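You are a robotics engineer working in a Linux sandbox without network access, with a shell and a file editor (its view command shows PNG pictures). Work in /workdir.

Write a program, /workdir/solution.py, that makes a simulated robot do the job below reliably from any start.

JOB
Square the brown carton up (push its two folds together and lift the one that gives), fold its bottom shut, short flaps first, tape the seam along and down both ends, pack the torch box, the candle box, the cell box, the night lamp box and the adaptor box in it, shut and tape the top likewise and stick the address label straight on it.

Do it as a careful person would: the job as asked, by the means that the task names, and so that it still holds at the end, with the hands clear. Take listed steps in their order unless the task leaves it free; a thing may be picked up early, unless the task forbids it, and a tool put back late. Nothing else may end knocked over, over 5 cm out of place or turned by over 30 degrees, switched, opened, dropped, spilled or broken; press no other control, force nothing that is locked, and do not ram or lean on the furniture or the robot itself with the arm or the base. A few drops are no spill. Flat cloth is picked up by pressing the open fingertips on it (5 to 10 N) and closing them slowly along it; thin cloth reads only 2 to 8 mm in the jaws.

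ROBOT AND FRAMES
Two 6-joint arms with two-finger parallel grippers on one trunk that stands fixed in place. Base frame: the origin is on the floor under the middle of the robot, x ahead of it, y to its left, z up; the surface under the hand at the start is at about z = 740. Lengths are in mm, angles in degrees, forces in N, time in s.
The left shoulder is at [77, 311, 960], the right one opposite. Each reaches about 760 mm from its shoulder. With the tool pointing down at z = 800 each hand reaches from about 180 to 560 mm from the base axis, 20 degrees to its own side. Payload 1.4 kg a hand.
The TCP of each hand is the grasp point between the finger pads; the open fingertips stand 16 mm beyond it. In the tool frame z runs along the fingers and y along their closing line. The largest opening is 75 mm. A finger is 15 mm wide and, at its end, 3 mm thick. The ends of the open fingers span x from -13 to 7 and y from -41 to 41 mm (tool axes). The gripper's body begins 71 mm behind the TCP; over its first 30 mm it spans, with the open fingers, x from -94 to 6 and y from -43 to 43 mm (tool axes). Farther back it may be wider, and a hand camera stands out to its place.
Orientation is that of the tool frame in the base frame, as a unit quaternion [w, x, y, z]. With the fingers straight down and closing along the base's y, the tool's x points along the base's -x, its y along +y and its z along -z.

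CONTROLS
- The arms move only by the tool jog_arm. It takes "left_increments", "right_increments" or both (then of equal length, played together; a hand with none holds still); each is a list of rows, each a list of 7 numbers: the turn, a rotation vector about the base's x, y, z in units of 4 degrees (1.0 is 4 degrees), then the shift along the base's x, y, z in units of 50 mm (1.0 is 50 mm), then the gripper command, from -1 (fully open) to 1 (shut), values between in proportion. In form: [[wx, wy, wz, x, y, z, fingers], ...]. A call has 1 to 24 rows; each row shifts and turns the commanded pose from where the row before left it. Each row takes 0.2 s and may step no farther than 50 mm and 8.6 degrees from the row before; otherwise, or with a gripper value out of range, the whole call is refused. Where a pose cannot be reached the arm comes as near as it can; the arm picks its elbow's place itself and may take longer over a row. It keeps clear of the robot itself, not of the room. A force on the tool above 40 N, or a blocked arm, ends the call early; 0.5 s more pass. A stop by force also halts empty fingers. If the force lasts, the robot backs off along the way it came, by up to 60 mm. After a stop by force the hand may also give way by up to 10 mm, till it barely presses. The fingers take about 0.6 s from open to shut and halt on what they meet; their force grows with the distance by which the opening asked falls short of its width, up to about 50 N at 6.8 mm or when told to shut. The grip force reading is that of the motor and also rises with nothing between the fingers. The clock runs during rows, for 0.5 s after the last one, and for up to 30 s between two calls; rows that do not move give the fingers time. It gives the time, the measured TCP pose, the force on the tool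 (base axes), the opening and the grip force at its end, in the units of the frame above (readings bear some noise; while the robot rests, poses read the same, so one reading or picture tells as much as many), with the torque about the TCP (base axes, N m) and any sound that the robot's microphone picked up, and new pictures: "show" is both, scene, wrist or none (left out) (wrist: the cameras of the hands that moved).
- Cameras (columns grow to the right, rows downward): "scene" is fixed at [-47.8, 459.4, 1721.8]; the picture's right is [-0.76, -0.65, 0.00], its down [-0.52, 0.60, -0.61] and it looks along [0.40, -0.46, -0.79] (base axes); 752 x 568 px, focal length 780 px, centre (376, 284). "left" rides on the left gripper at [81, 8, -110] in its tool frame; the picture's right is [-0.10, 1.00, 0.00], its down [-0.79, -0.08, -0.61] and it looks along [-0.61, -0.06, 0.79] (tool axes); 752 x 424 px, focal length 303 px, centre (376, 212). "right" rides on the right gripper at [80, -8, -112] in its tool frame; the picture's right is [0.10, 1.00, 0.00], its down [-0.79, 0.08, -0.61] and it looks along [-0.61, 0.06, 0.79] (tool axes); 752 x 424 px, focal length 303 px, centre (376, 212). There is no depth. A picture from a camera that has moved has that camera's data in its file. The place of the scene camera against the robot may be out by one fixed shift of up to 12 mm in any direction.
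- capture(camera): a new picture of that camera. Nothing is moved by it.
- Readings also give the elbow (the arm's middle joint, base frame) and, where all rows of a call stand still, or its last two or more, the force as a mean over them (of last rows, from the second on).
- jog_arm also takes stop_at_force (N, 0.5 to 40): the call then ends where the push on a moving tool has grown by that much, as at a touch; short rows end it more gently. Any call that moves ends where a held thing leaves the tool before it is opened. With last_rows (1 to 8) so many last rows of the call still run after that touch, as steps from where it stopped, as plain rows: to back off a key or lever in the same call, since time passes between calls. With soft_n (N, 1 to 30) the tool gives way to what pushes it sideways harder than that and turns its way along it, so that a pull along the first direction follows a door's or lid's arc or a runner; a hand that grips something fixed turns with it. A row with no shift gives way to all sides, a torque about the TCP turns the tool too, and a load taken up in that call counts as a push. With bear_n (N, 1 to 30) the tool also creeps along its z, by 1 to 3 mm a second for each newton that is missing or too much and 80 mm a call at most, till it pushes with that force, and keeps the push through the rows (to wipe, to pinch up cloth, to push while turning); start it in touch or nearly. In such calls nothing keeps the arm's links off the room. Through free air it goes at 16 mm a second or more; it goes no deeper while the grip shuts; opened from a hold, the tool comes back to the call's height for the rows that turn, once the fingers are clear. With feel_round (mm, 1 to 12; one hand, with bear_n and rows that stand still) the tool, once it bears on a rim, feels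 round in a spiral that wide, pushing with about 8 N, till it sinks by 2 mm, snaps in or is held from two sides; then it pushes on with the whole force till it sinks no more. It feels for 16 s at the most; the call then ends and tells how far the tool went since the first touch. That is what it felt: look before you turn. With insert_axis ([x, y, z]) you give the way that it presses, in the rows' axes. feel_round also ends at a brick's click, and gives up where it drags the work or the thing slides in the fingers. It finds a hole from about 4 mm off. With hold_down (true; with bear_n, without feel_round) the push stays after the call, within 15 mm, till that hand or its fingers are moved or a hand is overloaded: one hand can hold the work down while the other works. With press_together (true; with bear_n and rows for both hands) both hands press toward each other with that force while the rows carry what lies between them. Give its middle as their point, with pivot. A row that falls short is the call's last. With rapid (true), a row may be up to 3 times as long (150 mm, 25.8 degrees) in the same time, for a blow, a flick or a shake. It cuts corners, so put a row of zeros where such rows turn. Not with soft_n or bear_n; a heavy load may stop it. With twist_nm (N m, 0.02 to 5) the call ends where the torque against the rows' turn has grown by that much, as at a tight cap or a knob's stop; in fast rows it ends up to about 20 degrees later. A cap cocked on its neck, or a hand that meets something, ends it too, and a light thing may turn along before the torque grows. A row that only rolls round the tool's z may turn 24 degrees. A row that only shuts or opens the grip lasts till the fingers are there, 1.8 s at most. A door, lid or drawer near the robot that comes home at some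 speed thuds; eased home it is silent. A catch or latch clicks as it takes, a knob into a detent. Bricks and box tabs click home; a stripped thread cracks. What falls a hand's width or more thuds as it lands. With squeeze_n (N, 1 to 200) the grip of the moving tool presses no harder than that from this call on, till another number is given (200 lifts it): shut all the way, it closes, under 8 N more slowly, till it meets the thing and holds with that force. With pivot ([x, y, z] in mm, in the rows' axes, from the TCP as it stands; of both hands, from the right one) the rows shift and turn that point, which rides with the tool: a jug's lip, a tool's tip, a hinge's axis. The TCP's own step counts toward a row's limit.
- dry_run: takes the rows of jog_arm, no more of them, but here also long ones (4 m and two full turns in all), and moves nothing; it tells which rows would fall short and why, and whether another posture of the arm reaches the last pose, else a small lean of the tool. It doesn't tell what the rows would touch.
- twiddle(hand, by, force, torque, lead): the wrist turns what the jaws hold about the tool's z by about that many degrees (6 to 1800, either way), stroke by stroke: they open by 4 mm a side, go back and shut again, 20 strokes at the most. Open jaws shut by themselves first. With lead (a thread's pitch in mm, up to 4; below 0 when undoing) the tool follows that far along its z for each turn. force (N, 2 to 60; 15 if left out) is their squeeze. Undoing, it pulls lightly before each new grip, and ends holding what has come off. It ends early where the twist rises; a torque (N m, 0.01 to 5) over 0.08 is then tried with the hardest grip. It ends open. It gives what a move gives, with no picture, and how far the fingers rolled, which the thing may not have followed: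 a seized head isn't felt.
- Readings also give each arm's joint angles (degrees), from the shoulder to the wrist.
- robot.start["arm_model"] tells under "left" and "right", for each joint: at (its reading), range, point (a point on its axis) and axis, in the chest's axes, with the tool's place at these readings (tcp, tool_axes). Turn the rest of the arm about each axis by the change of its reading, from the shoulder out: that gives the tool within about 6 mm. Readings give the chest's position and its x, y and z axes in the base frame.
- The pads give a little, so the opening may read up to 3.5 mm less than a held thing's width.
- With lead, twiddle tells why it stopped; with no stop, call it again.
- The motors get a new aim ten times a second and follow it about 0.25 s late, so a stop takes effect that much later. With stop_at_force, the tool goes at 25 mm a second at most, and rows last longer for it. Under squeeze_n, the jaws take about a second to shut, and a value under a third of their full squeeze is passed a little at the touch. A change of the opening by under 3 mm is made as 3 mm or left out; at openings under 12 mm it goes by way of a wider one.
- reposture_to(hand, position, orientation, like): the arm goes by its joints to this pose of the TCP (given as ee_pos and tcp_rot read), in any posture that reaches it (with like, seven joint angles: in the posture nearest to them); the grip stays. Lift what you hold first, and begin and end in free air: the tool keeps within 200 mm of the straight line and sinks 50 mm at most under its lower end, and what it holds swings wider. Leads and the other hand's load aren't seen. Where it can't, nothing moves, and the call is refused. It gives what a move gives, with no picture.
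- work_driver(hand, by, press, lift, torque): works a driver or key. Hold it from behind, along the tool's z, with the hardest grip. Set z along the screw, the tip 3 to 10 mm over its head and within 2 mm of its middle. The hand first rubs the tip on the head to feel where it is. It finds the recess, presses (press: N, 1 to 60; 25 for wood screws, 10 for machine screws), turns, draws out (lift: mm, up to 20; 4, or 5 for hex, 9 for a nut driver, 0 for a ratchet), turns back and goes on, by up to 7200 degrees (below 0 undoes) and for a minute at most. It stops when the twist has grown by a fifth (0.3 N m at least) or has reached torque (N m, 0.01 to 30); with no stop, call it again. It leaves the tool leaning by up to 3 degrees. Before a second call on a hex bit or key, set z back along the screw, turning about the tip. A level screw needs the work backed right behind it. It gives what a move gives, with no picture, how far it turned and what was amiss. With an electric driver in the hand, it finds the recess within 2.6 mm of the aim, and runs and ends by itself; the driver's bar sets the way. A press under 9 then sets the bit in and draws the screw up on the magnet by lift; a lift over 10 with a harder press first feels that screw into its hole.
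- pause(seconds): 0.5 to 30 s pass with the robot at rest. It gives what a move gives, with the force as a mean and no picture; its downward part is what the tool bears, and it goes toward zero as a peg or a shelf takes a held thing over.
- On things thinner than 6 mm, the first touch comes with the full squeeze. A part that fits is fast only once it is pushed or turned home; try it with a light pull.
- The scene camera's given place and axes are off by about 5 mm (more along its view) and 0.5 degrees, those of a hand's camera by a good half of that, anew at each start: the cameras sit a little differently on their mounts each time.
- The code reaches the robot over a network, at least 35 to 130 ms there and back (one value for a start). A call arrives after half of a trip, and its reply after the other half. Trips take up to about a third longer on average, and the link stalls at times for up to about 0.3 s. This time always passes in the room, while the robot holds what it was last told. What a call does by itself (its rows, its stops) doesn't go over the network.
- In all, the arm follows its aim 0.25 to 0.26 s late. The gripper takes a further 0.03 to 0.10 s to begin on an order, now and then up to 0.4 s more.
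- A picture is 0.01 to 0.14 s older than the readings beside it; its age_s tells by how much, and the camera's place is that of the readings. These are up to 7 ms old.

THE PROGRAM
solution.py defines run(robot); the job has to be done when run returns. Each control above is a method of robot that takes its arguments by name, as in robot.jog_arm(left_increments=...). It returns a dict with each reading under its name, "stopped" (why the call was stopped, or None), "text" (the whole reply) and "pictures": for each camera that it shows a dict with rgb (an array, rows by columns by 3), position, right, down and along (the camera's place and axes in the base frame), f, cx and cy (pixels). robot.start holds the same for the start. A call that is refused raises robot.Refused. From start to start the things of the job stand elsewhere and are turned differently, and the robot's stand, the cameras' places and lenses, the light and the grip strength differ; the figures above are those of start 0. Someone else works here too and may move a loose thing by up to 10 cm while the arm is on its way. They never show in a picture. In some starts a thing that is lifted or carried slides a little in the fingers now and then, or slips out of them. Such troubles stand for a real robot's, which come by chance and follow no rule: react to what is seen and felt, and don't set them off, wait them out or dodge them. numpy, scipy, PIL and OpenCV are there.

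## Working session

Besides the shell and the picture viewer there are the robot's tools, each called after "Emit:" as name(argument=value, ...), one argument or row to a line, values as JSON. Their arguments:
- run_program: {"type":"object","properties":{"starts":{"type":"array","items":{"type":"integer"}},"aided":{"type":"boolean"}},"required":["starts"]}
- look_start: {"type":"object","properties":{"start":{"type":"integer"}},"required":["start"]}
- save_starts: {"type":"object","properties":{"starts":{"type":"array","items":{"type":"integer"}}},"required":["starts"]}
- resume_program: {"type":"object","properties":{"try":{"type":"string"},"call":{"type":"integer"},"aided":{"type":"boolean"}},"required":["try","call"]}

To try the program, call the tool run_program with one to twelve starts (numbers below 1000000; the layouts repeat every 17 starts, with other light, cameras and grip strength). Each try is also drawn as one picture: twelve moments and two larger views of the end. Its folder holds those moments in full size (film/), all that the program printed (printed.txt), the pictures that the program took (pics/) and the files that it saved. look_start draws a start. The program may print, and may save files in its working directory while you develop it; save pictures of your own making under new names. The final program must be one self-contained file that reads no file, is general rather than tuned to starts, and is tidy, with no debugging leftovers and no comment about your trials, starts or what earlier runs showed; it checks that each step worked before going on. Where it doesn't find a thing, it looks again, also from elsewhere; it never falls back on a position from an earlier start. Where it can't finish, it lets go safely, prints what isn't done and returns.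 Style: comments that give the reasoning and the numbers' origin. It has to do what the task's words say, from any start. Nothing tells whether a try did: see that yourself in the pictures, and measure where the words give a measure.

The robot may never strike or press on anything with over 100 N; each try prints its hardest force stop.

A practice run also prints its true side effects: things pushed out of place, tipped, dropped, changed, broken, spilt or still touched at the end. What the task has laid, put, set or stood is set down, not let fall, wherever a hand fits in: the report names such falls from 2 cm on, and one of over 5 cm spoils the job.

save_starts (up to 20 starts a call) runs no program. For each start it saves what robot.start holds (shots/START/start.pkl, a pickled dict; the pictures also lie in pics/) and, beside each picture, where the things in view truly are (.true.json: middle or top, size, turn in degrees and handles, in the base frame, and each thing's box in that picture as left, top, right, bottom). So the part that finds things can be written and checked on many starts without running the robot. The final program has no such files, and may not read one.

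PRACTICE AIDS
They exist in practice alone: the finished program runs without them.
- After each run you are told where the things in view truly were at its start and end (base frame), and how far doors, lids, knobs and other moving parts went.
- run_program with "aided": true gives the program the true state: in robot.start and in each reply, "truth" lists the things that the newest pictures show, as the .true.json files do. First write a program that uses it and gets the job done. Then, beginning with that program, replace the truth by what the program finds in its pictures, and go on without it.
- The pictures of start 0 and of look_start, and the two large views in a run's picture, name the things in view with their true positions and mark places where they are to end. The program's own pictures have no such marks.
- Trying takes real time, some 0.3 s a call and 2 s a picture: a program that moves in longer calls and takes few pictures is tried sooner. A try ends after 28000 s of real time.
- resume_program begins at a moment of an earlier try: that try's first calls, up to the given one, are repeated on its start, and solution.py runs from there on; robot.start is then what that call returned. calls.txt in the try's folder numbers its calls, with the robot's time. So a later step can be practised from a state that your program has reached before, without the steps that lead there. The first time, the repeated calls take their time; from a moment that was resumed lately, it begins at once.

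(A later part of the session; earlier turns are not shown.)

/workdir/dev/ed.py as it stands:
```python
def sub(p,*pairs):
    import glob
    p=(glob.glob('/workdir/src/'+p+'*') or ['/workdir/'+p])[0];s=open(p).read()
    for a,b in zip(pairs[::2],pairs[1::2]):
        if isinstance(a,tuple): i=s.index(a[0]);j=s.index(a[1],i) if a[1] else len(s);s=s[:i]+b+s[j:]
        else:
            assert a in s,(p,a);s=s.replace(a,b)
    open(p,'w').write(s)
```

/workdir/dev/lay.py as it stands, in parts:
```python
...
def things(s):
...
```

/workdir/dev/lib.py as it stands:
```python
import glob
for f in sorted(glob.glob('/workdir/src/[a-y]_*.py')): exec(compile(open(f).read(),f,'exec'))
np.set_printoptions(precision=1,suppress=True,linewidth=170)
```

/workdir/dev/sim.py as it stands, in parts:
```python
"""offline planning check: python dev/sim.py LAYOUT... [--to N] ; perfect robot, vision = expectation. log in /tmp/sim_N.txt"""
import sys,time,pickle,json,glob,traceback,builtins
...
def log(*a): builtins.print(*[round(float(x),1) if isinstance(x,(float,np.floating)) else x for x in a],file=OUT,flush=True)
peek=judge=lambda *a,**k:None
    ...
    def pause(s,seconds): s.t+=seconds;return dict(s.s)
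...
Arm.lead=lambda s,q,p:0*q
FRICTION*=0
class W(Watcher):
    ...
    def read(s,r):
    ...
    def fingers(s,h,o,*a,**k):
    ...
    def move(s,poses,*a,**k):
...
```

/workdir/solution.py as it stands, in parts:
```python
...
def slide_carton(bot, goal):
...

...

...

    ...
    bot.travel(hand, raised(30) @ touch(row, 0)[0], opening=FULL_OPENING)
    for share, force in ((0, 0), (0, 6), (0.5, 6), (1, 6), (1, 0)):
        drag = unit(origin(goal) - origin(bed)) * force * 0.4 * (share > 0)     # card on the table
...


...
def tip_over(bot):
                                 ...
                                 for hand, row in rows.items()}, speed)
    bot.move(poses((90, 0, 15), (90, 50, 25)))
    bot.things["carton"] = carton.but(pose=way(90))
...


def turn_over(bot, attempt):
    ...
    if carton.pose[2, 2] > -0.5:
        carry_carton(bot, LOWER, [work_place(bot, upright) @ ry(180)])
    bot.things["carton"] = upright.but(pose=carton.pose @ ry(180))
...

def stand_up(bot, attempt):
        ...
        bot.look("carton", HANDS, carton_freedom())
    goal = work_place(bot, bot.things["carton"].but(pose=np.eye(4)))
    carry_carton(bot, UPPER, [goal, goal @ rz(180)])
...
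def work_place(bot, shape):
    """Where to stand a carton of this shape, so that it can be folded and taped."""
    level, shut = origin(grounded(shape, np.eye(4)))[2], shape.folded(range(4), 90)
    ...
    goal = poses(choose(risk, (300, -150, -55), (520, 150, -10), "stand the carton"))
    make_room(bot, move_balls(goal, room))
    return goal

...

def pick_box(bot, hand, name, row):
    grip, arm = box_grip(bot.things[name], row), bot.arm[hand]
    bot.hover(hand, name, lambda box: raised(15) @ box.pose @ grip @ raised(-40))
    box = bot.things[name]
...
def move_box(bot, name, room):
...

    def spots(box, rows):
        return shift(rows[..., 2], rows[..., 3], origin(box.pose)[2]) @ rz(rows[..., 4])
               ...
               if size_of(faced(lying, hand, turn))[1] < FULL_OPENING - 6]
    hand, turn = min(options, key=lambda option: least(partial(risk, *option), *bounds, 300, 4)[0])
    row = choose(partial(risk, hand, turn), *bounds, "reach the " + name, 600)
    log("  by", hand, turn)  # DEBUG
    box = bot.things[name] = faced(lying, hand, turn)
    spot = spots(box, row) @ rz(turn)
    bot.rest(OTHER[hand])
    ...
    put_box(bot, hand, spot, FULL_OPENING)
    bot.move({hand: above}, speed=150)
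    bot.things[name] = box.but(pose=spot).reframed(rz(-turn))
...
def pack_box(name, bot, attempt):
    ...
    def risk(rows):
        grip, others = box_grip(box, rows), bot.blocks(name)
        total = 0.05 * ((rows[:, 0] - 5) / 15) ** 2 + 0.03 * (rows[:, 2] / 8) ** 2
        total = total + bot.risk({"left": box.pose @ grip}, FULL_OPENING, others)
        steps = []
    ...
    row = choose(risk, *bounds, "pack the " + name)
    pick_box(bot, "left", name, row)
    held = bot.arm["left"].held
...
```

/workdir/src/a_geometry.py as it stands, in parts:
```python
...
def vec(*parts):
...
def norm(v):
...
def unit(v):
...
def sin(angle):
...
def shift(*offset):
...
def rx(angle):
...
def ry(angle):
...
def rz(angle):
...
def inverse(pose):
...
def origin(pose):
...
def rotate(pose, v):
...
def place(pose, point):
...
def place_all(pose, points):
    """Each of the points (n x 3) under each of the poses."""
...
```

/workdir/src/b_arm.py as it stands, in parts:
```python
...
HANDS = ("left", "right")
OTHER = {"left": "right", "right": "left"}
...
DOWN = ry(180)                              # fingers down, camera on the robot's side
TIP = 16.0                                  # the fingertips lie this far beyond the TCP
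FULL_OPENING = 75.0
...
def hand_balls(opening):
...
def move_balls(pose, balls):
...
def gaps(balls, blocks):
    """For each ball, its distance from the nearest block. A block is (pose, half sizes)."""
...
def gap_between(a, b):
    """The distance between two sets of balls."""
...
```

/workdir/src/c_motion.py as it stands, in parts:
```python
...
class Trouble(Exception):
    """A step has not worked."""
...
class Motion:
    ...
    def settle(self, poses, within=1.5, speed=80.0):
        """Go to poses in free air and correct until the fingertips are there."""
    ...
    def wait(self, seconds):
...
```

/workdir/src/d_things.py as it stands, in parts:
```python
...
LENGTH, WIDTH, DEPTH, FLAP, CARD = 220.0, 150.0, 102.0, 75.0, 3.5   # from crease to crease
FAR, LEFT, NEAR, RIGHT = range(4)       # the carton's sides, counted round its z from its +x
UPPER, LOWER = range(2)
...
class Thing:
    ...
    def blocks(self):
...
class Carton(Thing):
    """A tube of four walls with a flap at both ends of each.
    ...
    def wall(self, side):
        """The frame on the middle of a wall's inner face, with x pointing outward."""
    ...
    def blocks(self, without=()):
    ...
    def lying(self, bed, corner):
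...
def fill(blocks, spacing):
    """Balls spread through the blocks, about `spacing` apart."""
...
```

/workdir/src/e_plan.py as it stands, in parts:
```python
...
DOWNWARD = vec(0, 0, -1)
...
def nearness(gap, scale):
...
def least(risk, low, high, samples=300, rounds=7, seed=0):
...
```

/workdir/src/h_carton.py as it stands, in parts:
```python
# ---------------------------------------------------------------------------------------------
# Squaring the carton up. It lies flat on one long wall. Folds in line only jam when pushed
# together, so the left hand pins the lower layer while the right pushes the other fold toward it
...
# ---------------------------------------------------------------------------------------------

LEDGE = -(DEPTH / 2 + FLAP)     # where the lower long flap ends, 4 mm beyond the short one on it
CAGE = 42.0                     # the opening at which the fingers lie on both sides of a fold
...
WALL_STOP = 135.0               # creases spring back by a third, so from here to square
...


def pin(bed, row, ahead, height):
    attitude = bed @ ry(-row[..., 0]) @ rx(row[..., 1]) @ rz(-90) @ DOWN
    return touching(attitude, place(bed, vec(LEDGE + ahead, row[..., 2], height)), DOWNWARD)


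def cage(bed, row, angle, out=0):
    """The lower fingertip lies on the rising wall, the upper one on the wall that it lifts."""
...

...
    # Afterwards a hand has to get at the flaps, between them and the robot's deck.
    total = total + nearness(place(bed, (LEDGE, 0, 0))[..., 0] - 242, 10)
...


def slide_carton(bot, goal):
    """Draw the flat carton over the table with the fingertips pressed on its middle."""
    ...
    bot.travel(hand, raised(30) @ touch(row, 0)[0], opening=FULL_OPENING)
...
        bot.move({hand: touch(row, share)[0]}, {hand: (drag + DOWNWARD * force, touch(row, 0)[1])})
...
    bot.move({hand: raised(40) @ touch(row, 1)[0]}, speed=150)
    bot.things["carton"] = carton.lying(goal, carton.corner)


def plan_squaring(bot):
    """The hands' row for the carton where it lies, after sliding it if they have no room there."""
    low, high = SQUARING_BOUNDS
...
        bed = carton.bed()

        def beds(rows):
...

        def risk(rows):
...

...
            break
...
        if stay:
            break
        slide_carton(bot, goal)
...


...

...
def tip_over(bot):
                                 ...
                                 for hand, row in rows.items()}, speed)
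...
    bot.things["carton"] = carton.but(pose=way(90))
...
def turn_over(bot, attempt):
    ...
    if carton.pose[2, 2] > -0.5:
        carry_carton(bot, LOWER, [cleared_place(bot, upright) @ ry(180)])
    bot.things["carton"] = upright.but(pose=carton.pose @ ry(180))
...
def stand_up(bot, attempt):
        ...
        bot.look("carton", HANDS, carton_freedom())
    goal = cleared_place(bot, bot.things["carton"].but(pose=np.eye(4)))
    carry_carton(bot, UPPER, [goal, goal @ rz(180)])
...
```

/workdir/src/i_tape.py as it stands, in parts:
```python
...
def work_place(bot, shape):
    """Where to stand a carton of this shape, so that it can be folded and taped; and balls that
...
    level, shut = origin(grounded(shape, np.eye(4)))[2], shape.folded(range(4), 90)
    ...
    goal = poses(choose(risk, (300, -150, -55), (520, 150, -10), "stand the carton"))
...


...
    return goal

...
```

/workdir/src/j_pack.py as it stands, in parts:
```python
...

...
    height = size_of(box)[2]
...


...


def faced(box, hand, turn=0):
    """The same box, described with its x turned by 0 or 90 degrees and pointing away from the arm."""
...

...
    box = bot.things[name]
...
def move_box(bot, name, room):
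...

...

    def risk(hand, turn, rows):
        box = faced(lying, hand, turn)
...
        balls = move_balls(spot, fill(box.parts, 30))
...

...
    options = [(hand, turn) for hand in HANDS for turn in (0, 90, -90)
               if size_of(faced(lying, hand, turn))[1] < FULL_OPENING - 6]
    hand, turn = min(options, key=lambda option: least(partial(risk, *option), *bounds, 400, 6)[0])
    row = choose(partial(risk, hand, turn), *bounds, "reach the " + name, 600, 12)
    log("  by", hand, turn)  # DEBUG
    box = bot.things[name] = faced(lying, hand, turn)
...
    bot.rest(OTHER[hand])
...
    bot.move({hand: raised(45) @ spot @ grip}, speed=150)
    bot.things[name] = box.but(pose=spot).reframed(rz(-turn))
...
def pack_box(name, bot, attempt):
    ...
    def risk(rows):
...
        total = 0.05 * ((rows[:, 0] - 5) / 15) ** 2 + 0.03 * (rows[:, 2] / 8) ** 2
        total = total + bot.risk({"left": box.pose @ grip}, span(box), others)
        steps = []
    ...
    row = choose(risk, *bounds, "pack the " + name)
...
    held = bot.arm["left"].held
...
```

View /tmp/m.png

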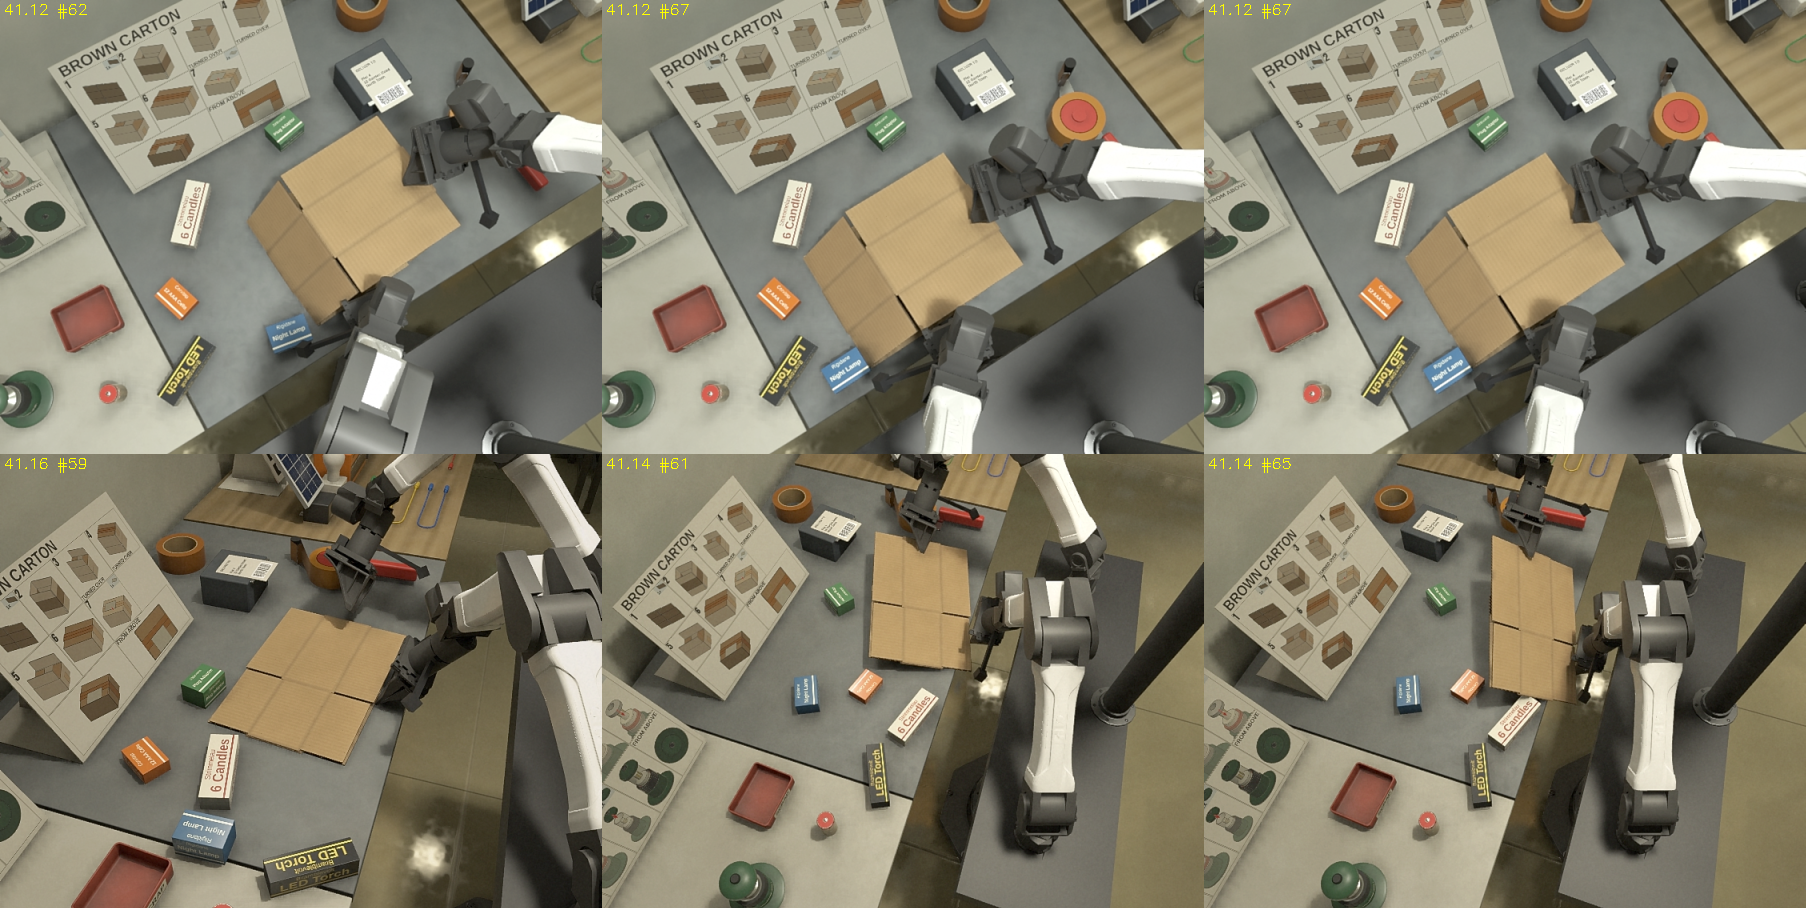

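```bash
cd /workdir && export OMP_NUM_THREADS=1 OPENBLAS_NUM_THREADS=1 && python - <<'EOF'
exec(open('/workdir/dev/ed.py').read())
sub('h_',("# Squaring the carton up.","def cage"),'''# Squaring the carton up. It lies flat on one long wall. Folds in line only jam when pushed
# together, so the left hand pins the lower layer while the right pushes the other fold toward it
# and lifts it. At first only a ledge of that layer shows; a second pass gets a better hold of it.
# A row is the left hand's (lean, tilt, place), the right's (lean, pitch, place) and the pin's depth.
# ---------------------------------------------------------------------------------------------

LEDGE = -(DEPTH / 2 + FLAP)     # where the lower long flap ends, 4 mm beyond the short one on it
CAGE = 42.0                     # the opening at which the fingers lie on both sides of a fold
AJAR = 8.0                      # from this angle on, the fingertips fit between the layers
WALL_STOP = 135.0               # creases spring back by a third, so from here to square
SQUARING_BOUNDS = (17, -35, -20, 24, -10, -42, 0), (50, 15, 35, 40, 45, 20, 30)


def pin(bed, row, ahead, height):
    attitude = bed @ ry(-row[..., 0]) @ rx(row[..., 1]) @ rz(-90) @ DOWN
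    return touching(attitude, place(bed, vec(LEDGE + ahead, row[..., 2], height)), DOWNWARD)


''',
("def squaring_risk","def slide_carton"),'''def squaring_risk(bot, bed, start, rows):
    others, openings, ajar = bot.blocks("carton"), {"left": 0, "right": CAGE}, start > AJAR
    best, play = ((35, 0, 10, 35, 0, -30, 25), (15, 30, 40, 6, 20, 25, 6)) if ajar else (
        (17, 0, 20, 36, 0, -35, 0), (2, 15, 20, 5, 20, 20, 30))
    total = 0.02 * (((rows[:, :7] - best) / play) ** 2).sum(-1)
    for angle in np.linspace(start, WALL_STOP if ajar else 55, 5 if ajar else 3):
        tools = {"left": pin(bed, rows, rows[:, 6] if ajar else -12 * (angle == start), CARD)[0],
                 "right": cage(bed, rows, angle, 22 * (angle == start))[0]}
        walls = [(bed @ pose, half) for pose, half
                 in bot.things["carton"].lying(np.eye(4), angle).blocks([(RIGHT, UPPER)])]
        total = total + 0.7 * bot.risk(tools, openings, others, walls)
        total = total + ajar * nearness(gaps(move_balls(tools["left"], hand_balls(0)), walls).min(-1), 2)
    # Afterwards a hand has to get at the flaps, between them and the robot's deck.
    total = total + nearness(place(bed, (LEDGE, 0, 0))[..., 0] - 242, 10)
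    return total + nearness(bot.table_margin(place_all(bed, vec(LEDGE - 12, (-20, 40), 0))), 5)


''',
("    for share, force in ((0, 0), (0, 6)","    bot.things[\"carton\"] = carton.lying(goal"),
'''    for share, force in ((0, 0), (0, 4), (0.5, 4), (1, 4), (1, 1.5)):
        drag = unit(origin(goal) - origin(bed)) * force * 0.5 * (share > 0)     # card on the table
        bot.move({hand: touch(row, share)[0]}, {hand: (drag + DOWNWARD * force, touch(row, 0)[1])})
        log("   slide", origin(inverse(touch(row, share)[0]) @ bot.arm[hand].pose))  # DEBUG
    bot.move({hand: raised(40) @ touch(row, 1)[0]}, speed=150)
''',
("def plan_squaring","# ---------------------------------------------------------------------------------------------\n# Moving and turning"),
'''def plan_squaring(bot):
    """The hands' row for the carton where it lies, after sliding it if they have no room there."""
    low, high = SQUARING_BOUNDS
    for bearable in (0.5, 0.9, 1.5, None):
        carton = bot.look("carton", HANDS, carton_freedom(8, 0, 0))
        bed = carton.bed()

        def beds(rows):
            return bed @ shift(rows[..., 7], rows[..., 8], 0) @ rz(rows[..., 9])

        def risk(rows):
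            return (squaring_risk(bot, beds(rows), 2, rows) + 0.05 * norm(rows[:, 7:] / (60, 60, 15))
                    + crowding(bot, move_balls(beds(rows), sweep(carton))))

        here = partial(squaring_risk, bot, bed, carton.corner)
        if carton.corner > AJAR:
            break
        stay = not bearable or least(here, low, high)[0] + crowding(bot, move_balls(bed, sweep(carton))) < bearable
        goal = bed if stay else beds(choose(risk, low + (-140, -140, -30), high + (140, 140, 30), "square up", 600, 10))
        # Boxes are easier to get at now than when the carton stands next to them.
        make_room(bot, np.vstack([move_balls(goal, sweep(carton)), work_place(bot, Carton(np.eye(4)))[1]]))
        if stay:
            break
        slide_carton(bot, goal)
    return choose(here, low, high, "square up")


def pin_ledge(bot, bed, row):
    """Feel for the table, slide in until the upper layer stops the fingertips, and go down.
    How far down they get tells what they are on. Gives how far ahead they are."""
    def feel(ahead, force):
        pose, spot = pin(bed, row, ahead, 0)
        bot.move({"left": pose}, {"left": (rotate(bed, force), spot)}, 40)
        return place(inverse(bed) @ bot.arm["left"].pose, spot) - (LEDGE, 0, 0)

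    bot.settle({"left": pin(bed, row, -12, 8)[0]}, 2.5)
    table, height, edge = feel(-12, (0, 0, -8))[2], 7.0, 0.0
    for _ in range(3):
        bot.move({"left": pin(bed, row, edge - 10, table + height + 3)[0]}, speed=40)
        bot.settle({"left": pin(bed, row, edge - 8, table + height)[0]}, 1.0)
        bot.move({"left": pin(bed, row, edge + 3, table + height)[0]}, speed=20)
        log("  slid", place(inverse(bed) @ bot.arm["left"].pose, pin(bed, row, 0, 0)[1]))  # DEBUG
        reached, _, level = feel(edge + 5, (0.7, 0, -8)) - (0, 0, table)
        log("  pin", table, height, reached, level); peek(bot, "left")  # DEBUG
        if 1.4 < level < 5.2:
            return reached
        bot.move({"left": pin(bed, row, reached, table + 14)[0]}, speed=40)
        height, edge = (height - 2.5, edge) if level > CARD else (height + 2, reached + 5)
    raise Trouble("the lower layer could not be pinned")


def open_up(bot):
    """One pass: the flat carton is opened a little, and one that is ajar as far as it goes."""
    row = plan_squaring(bot)
    carton, (left, right) = bot.things["carton"], bot.arm.values()
    bed, start, ajar = carton.bed(), carton.corner, carton.corner > AJAR
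    last = WALL_STOP if ajar else 55
    bot.rest("right")
    bot.travel("left", pin(bed, row, -18, 30)[0], opening=0)
    bot.travel("right", raised(45) @ cage(bed, row, start, 24)[0], opening=CAGE)
    ahead = row[6] if ajar else pin_ledge(bot, bed, row)
    pinned, tips = pin(bed, row, ahead, CARD)
    if ajar:
        bot.move({"left": [pin(bed, row, -8, 14)[0], pin(bed, row, ahead - 4, 9)[0]]}, learn=0.9)
    # 24 N let the table's friction take the other hand's push. On the ledge, the tips' sloping
    # end would slide off without a push ahead.
    bot.move({"left": pinned, "right": raised(6) @ cage(bed, row, start, 22)[0]},
             {"left": (rotate(bed, (0 if ajar else 4.5, 0, -24)), tips)}, 60)
    level = place(left.pose, tips)[2]
    for out, push in ((20, 0), (0, 2 if ajar else 3.5)):    # flat, the fold is 5 mm off the table
        pose, spot = cage(bed, row, start, out)
        bot.move({"right": pose}, {"right": (rotate(bed, (0, push, 0 if ajar else -3)), spot)}, 50)
    for angle in np.linspace(start, last, int((last - start) / 13) + 2)[1:]:
        pose, spot = cage(bed, row, angle)
        # 2.5 N along the arc bend the creases; a push down the wall keeps the fold in the fingers.
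        push = rotate(bed @ rx(-angle), (0, np.interp(angle, (30, 80), (2.5, 6)), 2.5))
        bot.move({"right": pose}, {"right": (push, spot)}, 50)
        astray = rotate(inverse(bed @ rx(-angle)), place(right.pose, spot) - place(pose, spot))
        log("  ", angle, astray, place(inverse(bed) @ left.pose, tips)); (15 < angle < 28 or angle == last) and peek(bot)  # DEBUG
        if astray[1] > 22 or abs(place(left.pose, tips)[2] - level) > (8 if ajar else 2):
            break
    else:
        bot.wait(5 if ajar else 3)
    rest = angle * (0.6 if ajar else 0.3)
    bot.move({"right": [cage(bed, row, a, 6)[0] for a in np.linspace(angle, rest, 5)[1:]]})
    bot.move({"left": [pin(bed, row, ahead - 2, 8)[0], pin(bed, row, -15, 16)[0], pin(bed, row, -22, 40)[0]],
              "right": [raised(up) @ cage(bed, row, rest, out)[0] for out, up in ((25, 0), (42, 3), (48, 25))]})
    bot.things["carton"] = carton.lying(bed, rest + 3)


def square_up(bot, attempt):
    for _ in range(3):
        open_up(bot)
        carton = bot.things["carton"]
        if carton.corner > 60:
            guesses = [carton.lying(carton.bed(), angle) for angle in (25, 55)]
            if bot.look("carton", HANDS, carton_freedom(10), guesses).corner > 70:
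                return
    raise Trouble("the carton does not stay square")


''',
'[work_place(bot, upright) @ ry(180)]','[cleared_place(bot, upright) @ ry(180)]',
'goal = work_place(bot, bot.things','goal = cleared_place(bot, bot.things')
sub('i_','''    make_room(bot, move_balls(goal, room))
    return goal''','''    return goal, move_balls(goal, room)


def cleared_place(bot, shape):
    goal, room = work_place(bot, shape)
    make_room(bot, room)
    return goal''','''so that it can be folded and taped."""''','''so that it can be folded and taped; and balls that
    fill the room which it needs there."""''')
sub('j_',("def box_grip","def faced"),'''def box_grip(box, along, lean, tilt=0, askew=0):
    """The hand on a box, in the box's frame. The fingertips go 20 mm down its sides at most."""
    height = size_of(box)[2]
    level = np.maximum(height - 20, 7 + span(box) / 2 * np.abs(sin(tilt)))
    return shift(along, 0, level - height / 2) @ rz(askew) @ rx(tilt) @ ry(-lean) @ DOWN @ raised(-TIP)


def span(box):
    """How wide the hand opens for a box."""
    return min(size_of(box)[1] + 22, FULL_OPENING)


''',
'''def pick_box(bot, hand, name, row):
    grip, arm = box_grip(bot.things[name], row), bot.arm[hand]
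    bot.hover(hand, name, lambda box: raised(15) @ box.pose @ grip @ raised(-40))''','''def pick_box(bot, hand, name, grip):
    arm = bot.arm[hand]
    bot.hover(hand, name, lambda box: raised(15) @ box.pose @ grip @ raised(-35), span(bot.things[name]))''',
("    def spots(box, rows)","    options = [(hand, turn)"),'''    def spots(rows):
        return shift(rows[..., 4], rows[..., 5], origin(lying.pose)[2]) @ rz(rows[..., 6])

    def risk(hand, turn, rows):
        box = faced(lying, hand, turn)
        grip, spot = box_grip(box, *rows.T[:4]), spots(rows) @ rz(turn)
        balls = move_balls(spot, fill(box.parts, 30))
        total = nearness(gaps(balls, others).min(-1), 10) + nearness(bot.table_margin(balls[..., :3]), 8)
        total = total + nearness(gap_between(balls, room), 8) + 0.2 * nearness(rows[:, 5], 150)
        total = total + 0.1 * (((rows[:, :4] / (30, 100, 10, 10)) ** 2).sum(-1) + abs(turn) / 45)
        for tool in (box.pose @ grip, raised(15) @ box.pose @ grip @ raised(-35), spot @ grip, raised(45) @ spot @ grip):
            total = total + 0.7 * bot.risk({hand: tool}, span(box), others, alone=True)
        return total + bot.risk({"left": spots(rows) @ box_grip(box, 0, 20)}, span(lying), others, alone=True, margin=6)

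    tilt = size_of(lying)[2] / 2    # degrees; tilted further, the upper finger would miss the box
    bounds = (-10, 0, -tilt, -12, 230, -100, -100), (10, 60, tilt, 12, 520, 480, 60)
''',
("    spot = spots(box, row) @ rz(turn)","    bot.move({hand: above}"),'''    grip, spot = box_grip(box, *row[:4]), spots(row) @ rz(turn)
    bot.rest(OTHER[hand])
    pick_box(bot, hand, name, grip)
    bot.travel(hand, raised(45) @ spot @ grip, 180)
    put_box(bot, hand, spot, span(box))
''',"bot.move({hand: above}","bot.move({hand: raised(45) @ spot @ grip}",
"grip, others = box_grip(box, rows), bot.blocks(name)","grip, others = box_grip(box, *rows.T[:2]), bot.blocks(name)",
'''box.pose @ grip}, FULL_OPENING, others)''','''box.pose @ grip}, span(box), others)''',
'''pick_box(bot, "left", name, row)''','''pick_box(bot, "left", name, box_grip(box, *row[:2]))''',
"*bounds, 300, 4)[0])","*bounds, 400, 6)[0])",'''"reach the " + name, 600)''','''"reach the " + name, 600, 12)''')
sub('h_',"bot.move(poses((90, 0, 15), (90, 50, 25)))","bot.move(poses((90, 0, 15), (90, 15, 28)))")
sub('dev/sim.py',"Arm.lead=","def pin_ledge(b,bed,row): b.move({'left':pin(bed,row,0,4)[0]});return 0\nArm.lead=")
EOF
timeout 550 python dev/sim.py 0,1,2,3,4,5,6,7,8,9,10,11,12,13,14,15,16 --to 2 --over 6; grep -A1 "pack the cell\|turn the carton\|stand the" /tmp/sim_0.txt
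```

```text
0 ok sim 129s calls 69 pics 17 cpu 11s
1 ok sim 148s calls 78 pics 19 cpu 16s 
     square up  risk 0.63 (| | | | squaring_risk2:2 | |) 
     square up  risk 0.70 (| | | | | | | | | palm:9 |)
2 ok sim 93s calls 50 pics 12 cpu 6s
3 ok sim 92s calls 49 pics 12 cpu 5s
4 ok sim 111s calls 59 pics 15 cpu 8s
5 ok sim 95s calls 50 pics 12 cpu 6s
6 ok sim 131s calls 70 pics 17 cpu 10s
7 ok sim 130s calls 68 pics 16 cpu 10s 
     reach the candle box  risk 2.40 (risk10:5 risk8:5 risk8:-0 risk150:60 | | | | |)
8 ok sim 112s calls 58 pics 14 cpu 8s 
     carry the carton  risk 0.75 (| | | | | | | joint:-0) 
     !! IK carry_carton 247 right [ 60.3  31.3  63.2  87.6 141.   92.7] 0.4
9 ok sim 127s calls 69 pics 17 cpu 9s
11 ok sim 107s calls 58 pics 14 cpu 6s
10 ok sim 143s calls 78 pics 19 cpu 11s
12 ok sim 91s calls 49 pics 12 cpu 6s 
     square up  risk 0.63 (| | | | | | | | | palm:9 |)
13 ok sim 103s calls 58 pics 14 cpu 6s
15 ok sim 128s calls 69 pics 17 cpu 9s
14 ok sim 148s calls 79 pics 19 cpu 12s
16 ok sim 115s calls 59 pics 14 cpu 7s
  plan stand the carton [426.7 -36.9 -35.1] risk 0.24
  plan reach the cell box [ -0.4   0.5  -0.   -0.  419.7 266.4   7. ] risk 0.07
--
  plan stand the carton [423.8 -35.3 -34.2] risk 0.09
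  plan square up [ 19.8  -0.9  14.   36.   24.5 -30.7   0. ] risk 0.18
--
  plan stand the carton [423.8 -35.3 -34.2] risk 0.09
  plan carry the carton [  9.4 -26.5   0.7  49.8  19.5] risk 0.08
```

```bash
cd /workdir && export OMP_NUM_THREADS=1 OPENBLAS_NUM_THREADS=1 && python dev/build.py debug --to 4 --tries 2 && (timeout 1200 python dev/sim.py 0,1,2,3,4,5,6,7,8,9,10,11,12,13,14,15,16 --from 2 > /tmp/simall.txt 2>&1 &)
```

```text
(no output)
```

Emit:
run_program(
  starts=[5,14,16,1],
  aided=true,
)

```text
start 5: the program ran to its end; ended at 343 s after 234 calls; force stops 0; side effects: none; picture: runs/042_start5/film.png
truly, at the start (base frame, mm): brown carton middle [410.0, 35.0, 742.0], turned -90.0 degrees; torch box middle [402.0, 399.0, 759.0], turned -8.0 degrees; brown carton inside top [365.0, 35.0, 818.0], turned -90.0 degrees; candle box middle [284.0, 288.0, 755.0], turned 93.0 degrees; cell box middle [648.0, 256.0, 752.0], turned -21.0 degrees; night lamp box middle [490.0, 240.0, 760.0], turned -4.0 degrees; adaptor box middle [606.0, 55.0, 760.0], turned -100.0 degrees; address label middle [630.0, -210.0, 815.0], turned -90.0 degrees; brown carton back bottom flap middle [321.0, -115.0, 751.0], turned to 0.0 degrees (shut 90.0, open 0.0); brown carton front bottom flap middle [321.0, 35.0, 742.0], turned to 0.0 degrees (shut 90.0, open 0.0); brown carton left bottom flap middle [325.0, 70.0, 748.0], turned to 0.0 degrees (shut 90.0, open 0.0); brown carton back wall middle [410.0, -115.0, 751.0], turned to 178.0 degrees (shut 90.0, open 0.0); brown carton left wall middle [410.0, 70.0, 748.0], turned to 2.0 degrees (shut 90.0, open 0.0); brown carton back top flap middle [499.0, -115.0, 751.0], turned to 0.0 degrees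 (shut 90.0, open 0.0); brown carton front top flap middle [499.0, 35.0, 742.0], turned to 0.0 degrees (shut 90.0, open 0.0); brown carton left top flap middle [495.0, 70.0, 748.0], turned to 0.0 degrees (shut 90.0, open 0.0)
truly, at the end (base frame, mm): brown carton middle [419.0, 89.0, 742.0], turned -88.0 degrees; torch box middle [402.0, 399.0, 759.0], turned -8.0 degrees; brown carton inside top [374.0, 87.0, 818.0], turned -88.0 degrees; candle box middle [284.0, 288.0, 755.0], turned 93.0 degrees; cell box middle [648.0, 256.0, 752.0], turned -21.0 degrees; night lamp box middle [490.0, 240.0, 760.0], turned -4.0 degrees; adaptor box middle [606.0, 55.0, 760.0], turned -100.0 degrees; address label middle [630.0, -210.0, 815.0], turned -90.0 degrees; red tape gun middle [439.0, -351.0, 769.0], turned 2.0 degrees; leaking battery middle [375.0, 530.0, 771.0], turned -90.0 degrees; lantern hood middle [455.0, 680.0, 874.0], turned -90.0 degrees; brown carton left bottom flap middle [333.0, 122.0, 757.0], turned to 0.0 degrees (shut 90.0, open 0.0); scrap tray middle [525.0, 515.0, 755.0], turned -93.0 degrees; lantern globe middle [455.0, 680.0, 834.0], turned -90.0 degrees; brown carton left wall middle [418.0, 125.0, 757.0], turned to 8.6 degrees (shut 90.0, open 0.0); reflector middle [455.0, 680.0, 820.0], turned -90.0 degrees
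truly, parts that move: brown carton back bottom flap turns from 90 (shut) to 0 (open) degrees: 0 at the start, 0 to 8.6 on the way, 1.1 at the end; brown carton front bottom flap turns from 90 (shut) to 0 (open) degrees: 0 at the start, -0.1 to 2.4 on the way, 0.1 at the end; brown carton left bottom flap turns from 90 (shut) to 0 (open) degrees: 0 at the start, 0 to 0.2 on the way, 0 at the end; brown carton back wall turns from 90 (shut) to 0 (open) degrees: 178 at the start, 140.5 to 178 on the way, 171.4 at the end; brown carton left wall turns from 90 (shut) to 0 (open) degrees: 2 at the start, 2 to 39.5 on the way, 8.6 at the end; brown carton back top flap turns from 90 (shut) to 0 (open) degrees: 0 at the start, 0 to 0 on the way, 0 at the end; brown carton front top flap turns from 90 (shut) to 0 (open) degrees: 0 at the start, 0 to 0 on the way, 0 at the end; brown carton left top flap turns from 90 (shut) to 0 (open) degrees: 0 at the start, 0 to 0 on the way, 0 at the end

start 14: the program ran to its end; ended at 280 s after 180 calls; force stops 0; side effects: none; picture: runs/042_start14/film.png
truly, at the start (base frame, mm): brown carton middle [402.0, -146.0, 742.0], turned -76.0 degrees; torch box middle [368.0, 253.0, 759.0], turned -65.0 degrees; brown carton inside top [359.0, -157.0, 818.0], turned -76.0 degrees; candle box middle [340.0, 99.0, 755.0], turned -108.0 degrees; cell box middle [467.0, 59.0, 752.0], turned 74.0 degrees; night lamp box middle [583.0, 125.0, 760.0], turned -64.0 degrees; adaptor box middle [621.0, -159.0, 760.0], turned 144.0 degrees; address label middle [704.0, -354.0, 815.0], turned -98.0 degrees; lantern hood middle [505.0, 530.0, 874.0], turned -90.0 degrees; lantern globe middle [505.0, 530.0, 834.0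], turned -90.0 degrees; reflector middle [505.0, 530.0, 820.0], turned -90.0 degrees; lamp unit middle [505.0, 530.0, 821.0], turned -90.0 degrees; leaking battery middle [425.0, 380.0, 771.0], turned -90.0 degrees; screw collar middle [505.0, 530.0, 797.0], turned -90.0 degrees; brown carton back bottom flap middle [352.0, -313.0, 751.0], turned to 0.0 degrees (shut 90.0, open 0.0); brown carton front bottom flap middle [316.0, -168.0, 742.0], turned to 0.0 degrees (shut 90.0, open 0.0)
truly, at the end (base frame, mm): brown carton middle [415.0, -35.0, 742.0], turned -64.0 degrees; torch box middle [368.0, 253.0, 759.0], turned -65.0 degrees; brown carton inside top [375.0, -55.0, 819.0], turned -64.0 degrees; candle box middle [329.0, 116.0, 755.0], turned -119.0 degrees; cell box middle [497.0, 198.0, 752.0], turned -146.0 degrees; night lamp box middle [583.0, 125.0, 760.0], turned -64.0 degrees; adaptor box middle [513.0, 124.0, 760.0], turned 143.0 degrees; address label middle [704.0, -354.0, 815.0], turned -98.0 degrees; lantern hood middle [505.0, 530.0, 874.0], turned -90.0 degrees; leaking battery middle [425.0, 380.0, 771.0], turned -90.0 degrees; lantern globe middle [505.0, 530.0, 834.0], turned -90.0 degrees; brown carton back bottom flap middle [397.0, -199.0, 802.0], turned to 0.1 degrees (shut 90.0, open 0.0); screw collar middle [505.0, 530.0, 797.0], turned -90.0 degrees; brown carton back wall middle [476.0, -160.0, 802.0], turned to 158.2 degrees (shut 90.0, open 0.0); lantern base middle [505.0, 530.0, 766.0], turned -90.0 degrees; red tape gun middle [490.0, -531.0, 769.0], turned 1.0 degrees
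truly, parts that move: brown carton back bottom flap turns from 90 (shut) to 0 (open) degrees: 0 at the start, 0 to 8.2 on the way, 0.1 at the end; brown carton front bottom flap turns from 90 (shut) to 0 (open) degrees: 0 at the start, -0.4 to 0.6 on the way, -0.3 at the end; brown carton left bottom flap turns from 90 (shut) to 0 (open) degrees: 0 at the start, 0 to 1.7 on the way, 0.9 at the end; brown carton back wall turns from 90 (shut) to 0 (open) degrees: 178 at the start, 119.2 to 178 on the way, 158.2 at the end; brown carton left wall turns from 90 (shut) to 0 (open) degrees: 2 at the start, 2 to 38.6 on the way, 21.9 at the end; brown carton back top flap turns from 90 (shut) to 0 (open) degrees: 0 at the start, 0 to 0 on the way, 0 at the end; brown carton front top flap turns from 90 (shut) to 0 (open) degrees: 0 at the start, 0 to 0.6 on the way, 0.6 at the end; brown carton left top flap turns from 90 (shut) to 0 (open) degrees: 0 at the start, 0 to 0 on the way, 0 at the end

start 16: the program ran to its end; ended at 295 s after 178 calls; force stops 0; side effects: none; picture: runs/042_start16/film.png
truly, at the start (base frame, mm): brown carton middle [510.0, -115.0, 742.0], turned -90.0 degrees; torch box middle [398.0, 259.0, 759.0], turned 34.0 degrees; brown carton inside top [465.0, -115.0, 818.0], turned -90.0 degrees; candle box middle [586.0, 135.0, 755.0], turned -74.0 degrees; cell box middle [710.0, 148.0, 752.0], turned -31.0 degrees; night lamp box middle [556.0, 259.0, 760.0], turned 3.0 degrees; adaptor box middle [691.0, -37.0, 760.0], turned -101.0 degrees; address label middle [730.0, -360.0, 815.0], turned -90.0 degrees; leaking battery middle [475.0, 380.0, 771.0], turned -90.0 degrees; red tape gun middle [539.0,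 -501.0, 769.0], turned 2.0 degrees; lantern hood middle [555.0, 530.0, 874.0], turned -90.0 degrees; lantern globe middle [555.0, 530.0, 834.0], turned -90.0 degrees; brown carton right bottom flap middle [425.0, -300.0, 744.0], turned to -0.0 degrees (shut 90.0, open 0.0); reflector middle [555.0, 530.0, 820.0], turned -90.0 degrees; lamp unit middle [555.0, 530.0, 821.0], turned -90.0 degrees; screw collar middle [555.0, 530.0, 797.0], turned -90.0 degrees
truly, at the end (base frame, mm): brown carton middle [653.0, 44.0, 905.0], turned -7.0 degrees; torch box middle [398.0, 259.0, 759.0], turned 34.0 degrees; candle box middle [586.0, 135.0, 755.0], turned -74.0 degrees; cell box middle [710.0, 148.0, 752.0], turned -31.0 degrees; night lamp box middle [556.0, 259.0, 760.0], turned 3.0 degrees; adaptor box middle [469.0, 187.0, 760.0], turned -21.0 degrees; address label middle [730.0, -360.0, 815.0], turned -90.0 degrees; leaking battery middle [475.0, 380.0, 771.0], turned -90.0 degrees; red tape gun middle [539.0, -501.0, 769.0], turned 2.0 degrees
truly, parts that move: brown carton right bottom flap turns from 90 (shut) to 0 (open) degrees: -0 at the start, -4.5 to -0 on the way, -1.2 at the end; brown carton back bottom flap turns from 90 (shut) to 0 (open) degrees: 0 at the start, -0.7 to 8.5 on the way, -0.6 at the end; brown carton back wall turns from 90 (shut) to 0 (open) degrees: 178 at the start, 45 to 178 on the way, 112.4 at the end; brown carton back top flap turns from 90 (shut) to 0 (open) degrees: 0 at the start, 0 to 0 on the way, 0 at the end; brown carton front bottom flap turns from 90 (shut) to 0 (open) degrees: 0 at the start, -0.9 to 1.3 on the way, -0.3 at the end; brown carton left bottom flap turns from 90 (shut) to 0 (open) degrees: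 0 at the start, 0 to 0.8 on the way, 0.6 at the end; brown carton left wall turns from 90 (shut) to 0 (open) degrees: 2 at the start, 2 to 135 on the way, 67.6 at the end; brown carton left top flap turns from 90 (shut) to 0 (open) degrees: 0 at the start, 0 to 1.9 on the way, 1.2 at the end

start 1: the program ran to its end; ended at 80 s after 44 calls; force stops 0; side effects: none; picture: runs/042_start1/film.png
truly, at the start (base frame, mm): brown carton middle [285.0, -4.0, 742.0], turned -91.0 degrees; torch box middle [236.0, 354.0, 759.0], turned -23.0 degrees; brown carton inside top [241.0, -4.0, 818.0], turned -91.0 degrees; candle box middle [294.0, 196.0, 755.0], turned -8.0 degrees; cell box middle [460.0, 220.0, 752.0], turned -161.0 degrees; night lamp box middle [463.0, 332.0, 760.0], turned -158.0 degrees; adaptor box middle [513.0, 43.0, 760.0], turned 20.0 degrees; address label middle [503.0, -177.0, 815.0], turned -105.0 degrees; brown carton left wall middle [286.0, 31.0, 748.0], turned to 2.0 degrees (shut 90.0, open 0.0); brown carton back wall middle [283.0, -154.0, 751.0], turned to 178.0 degrees (shut 90.0, open 0.0); brown carton front bottom flap middle [196.0, -3.0, 742.0], turned to 0.0 degrees (shut 90.0, open 0.0); brown carton left bottom flap middle [201.0, 32.0, 748.0], turned to 0.0 degrees (shut 90.0, open 0.0); brown carton back bottom flap middle [194.0, -153.0, 751.0], turned to 0.0 degrees (shut 90.0, open 0.0); brown carton front top flap middle [374.0, -5.0, 742.0], turned to 0.0 degrees (shut 90.0, open 0.0); brown carton left top flap middle [371.0, 30.0, 748.0], turned to 0.0 degrees (shut 90.0, open 0.0); brown carton back top flap middle [372.0, -155.0, 751.0], turned to 0.0 degrees (shut 90.0, open 0.0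)
truly, at the end (base frame, mm): brown carton middle [285.0, -4.0, 742.0], turned -91.0 degrees; torch box middle [236.0, 354.0, 759.0], turned -23.0 degrees; brown carton inside top [241.0, -4.0, 818.0], turned -91.0 degrees; candle box middle [294.0, 196.0, 755.0], turned -8.0 degrees; cell box middle [460.0, 220.0, 752.0], turned -161.0 degrees; night lamp box middle [463.0, 332.0, 760.0], turned -158.0 degrees; adaptor box middle [513.0, 43.0, 760.0], turned 20.0 degrees; address label middle [503.0, -177.0, 815.0], turned -105.0 degrees; red tape gun middle [350.0, -390.0, 769.0], turned 5.0 degrees; scrap tray middle [425.0, 515.0, 755.0], turned -93.0 degrees; brown carton back top flap middle [372.0, -155.0, 751.0], turned to 0.0 degrees (shut 90.0, open 0.0); brown carton back wall middle [283.0, -154.0, 751.0], turned to 178.0 degrees (shut 90.0, open 0.0); label feeder middle [528.0, -184.0, 777.0], turned -105.0 degrees; brown carton back bottom flap middle [194.0, -153.0, 751.0], turned to 0.0 degrees (shut 90.0, open 0.0)
truly, parts that move: brown carton left wall turns from 90 (shut) to 0 (open) degrees: 2 at the start, 2 to 2 on the way, 2 at the end; brown carton back wall turns from 90 (shut) to 0 (open) degrees: 178 at the start, 178 to 178 on the way, 178 at the end; brown carton front bottom flap turns from 90 (shut) to 0 (open) degrees: 0 at the start, 0 to 0 on the way, 0 at the end; brown carton left bottom flap turns from 90 (shut) to 0 (open) degrees: 0 at the start, 0 to 0 on the way, 0 at the end; brown carton back bottom flap turns from 90 (shut) to 0 (open) degrees: 0 at the start, 0 to 0 on the way, 0 at the end; brown carton front top flap turns from 90 (shut) to 0 (open) degrees: 0 at the start, 0 to 0 on the way, 0 at the end; brown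 carton left top flap turns from 90 (shut) to 0 (open) degrees: 0 at the start, 0 to 0 on the way, 0 at the end; brown carton back top flap turns from 90 (shut) to 0 (open) degrees: 0 at the start, 0 to 0 on the way, 0 at the end
```

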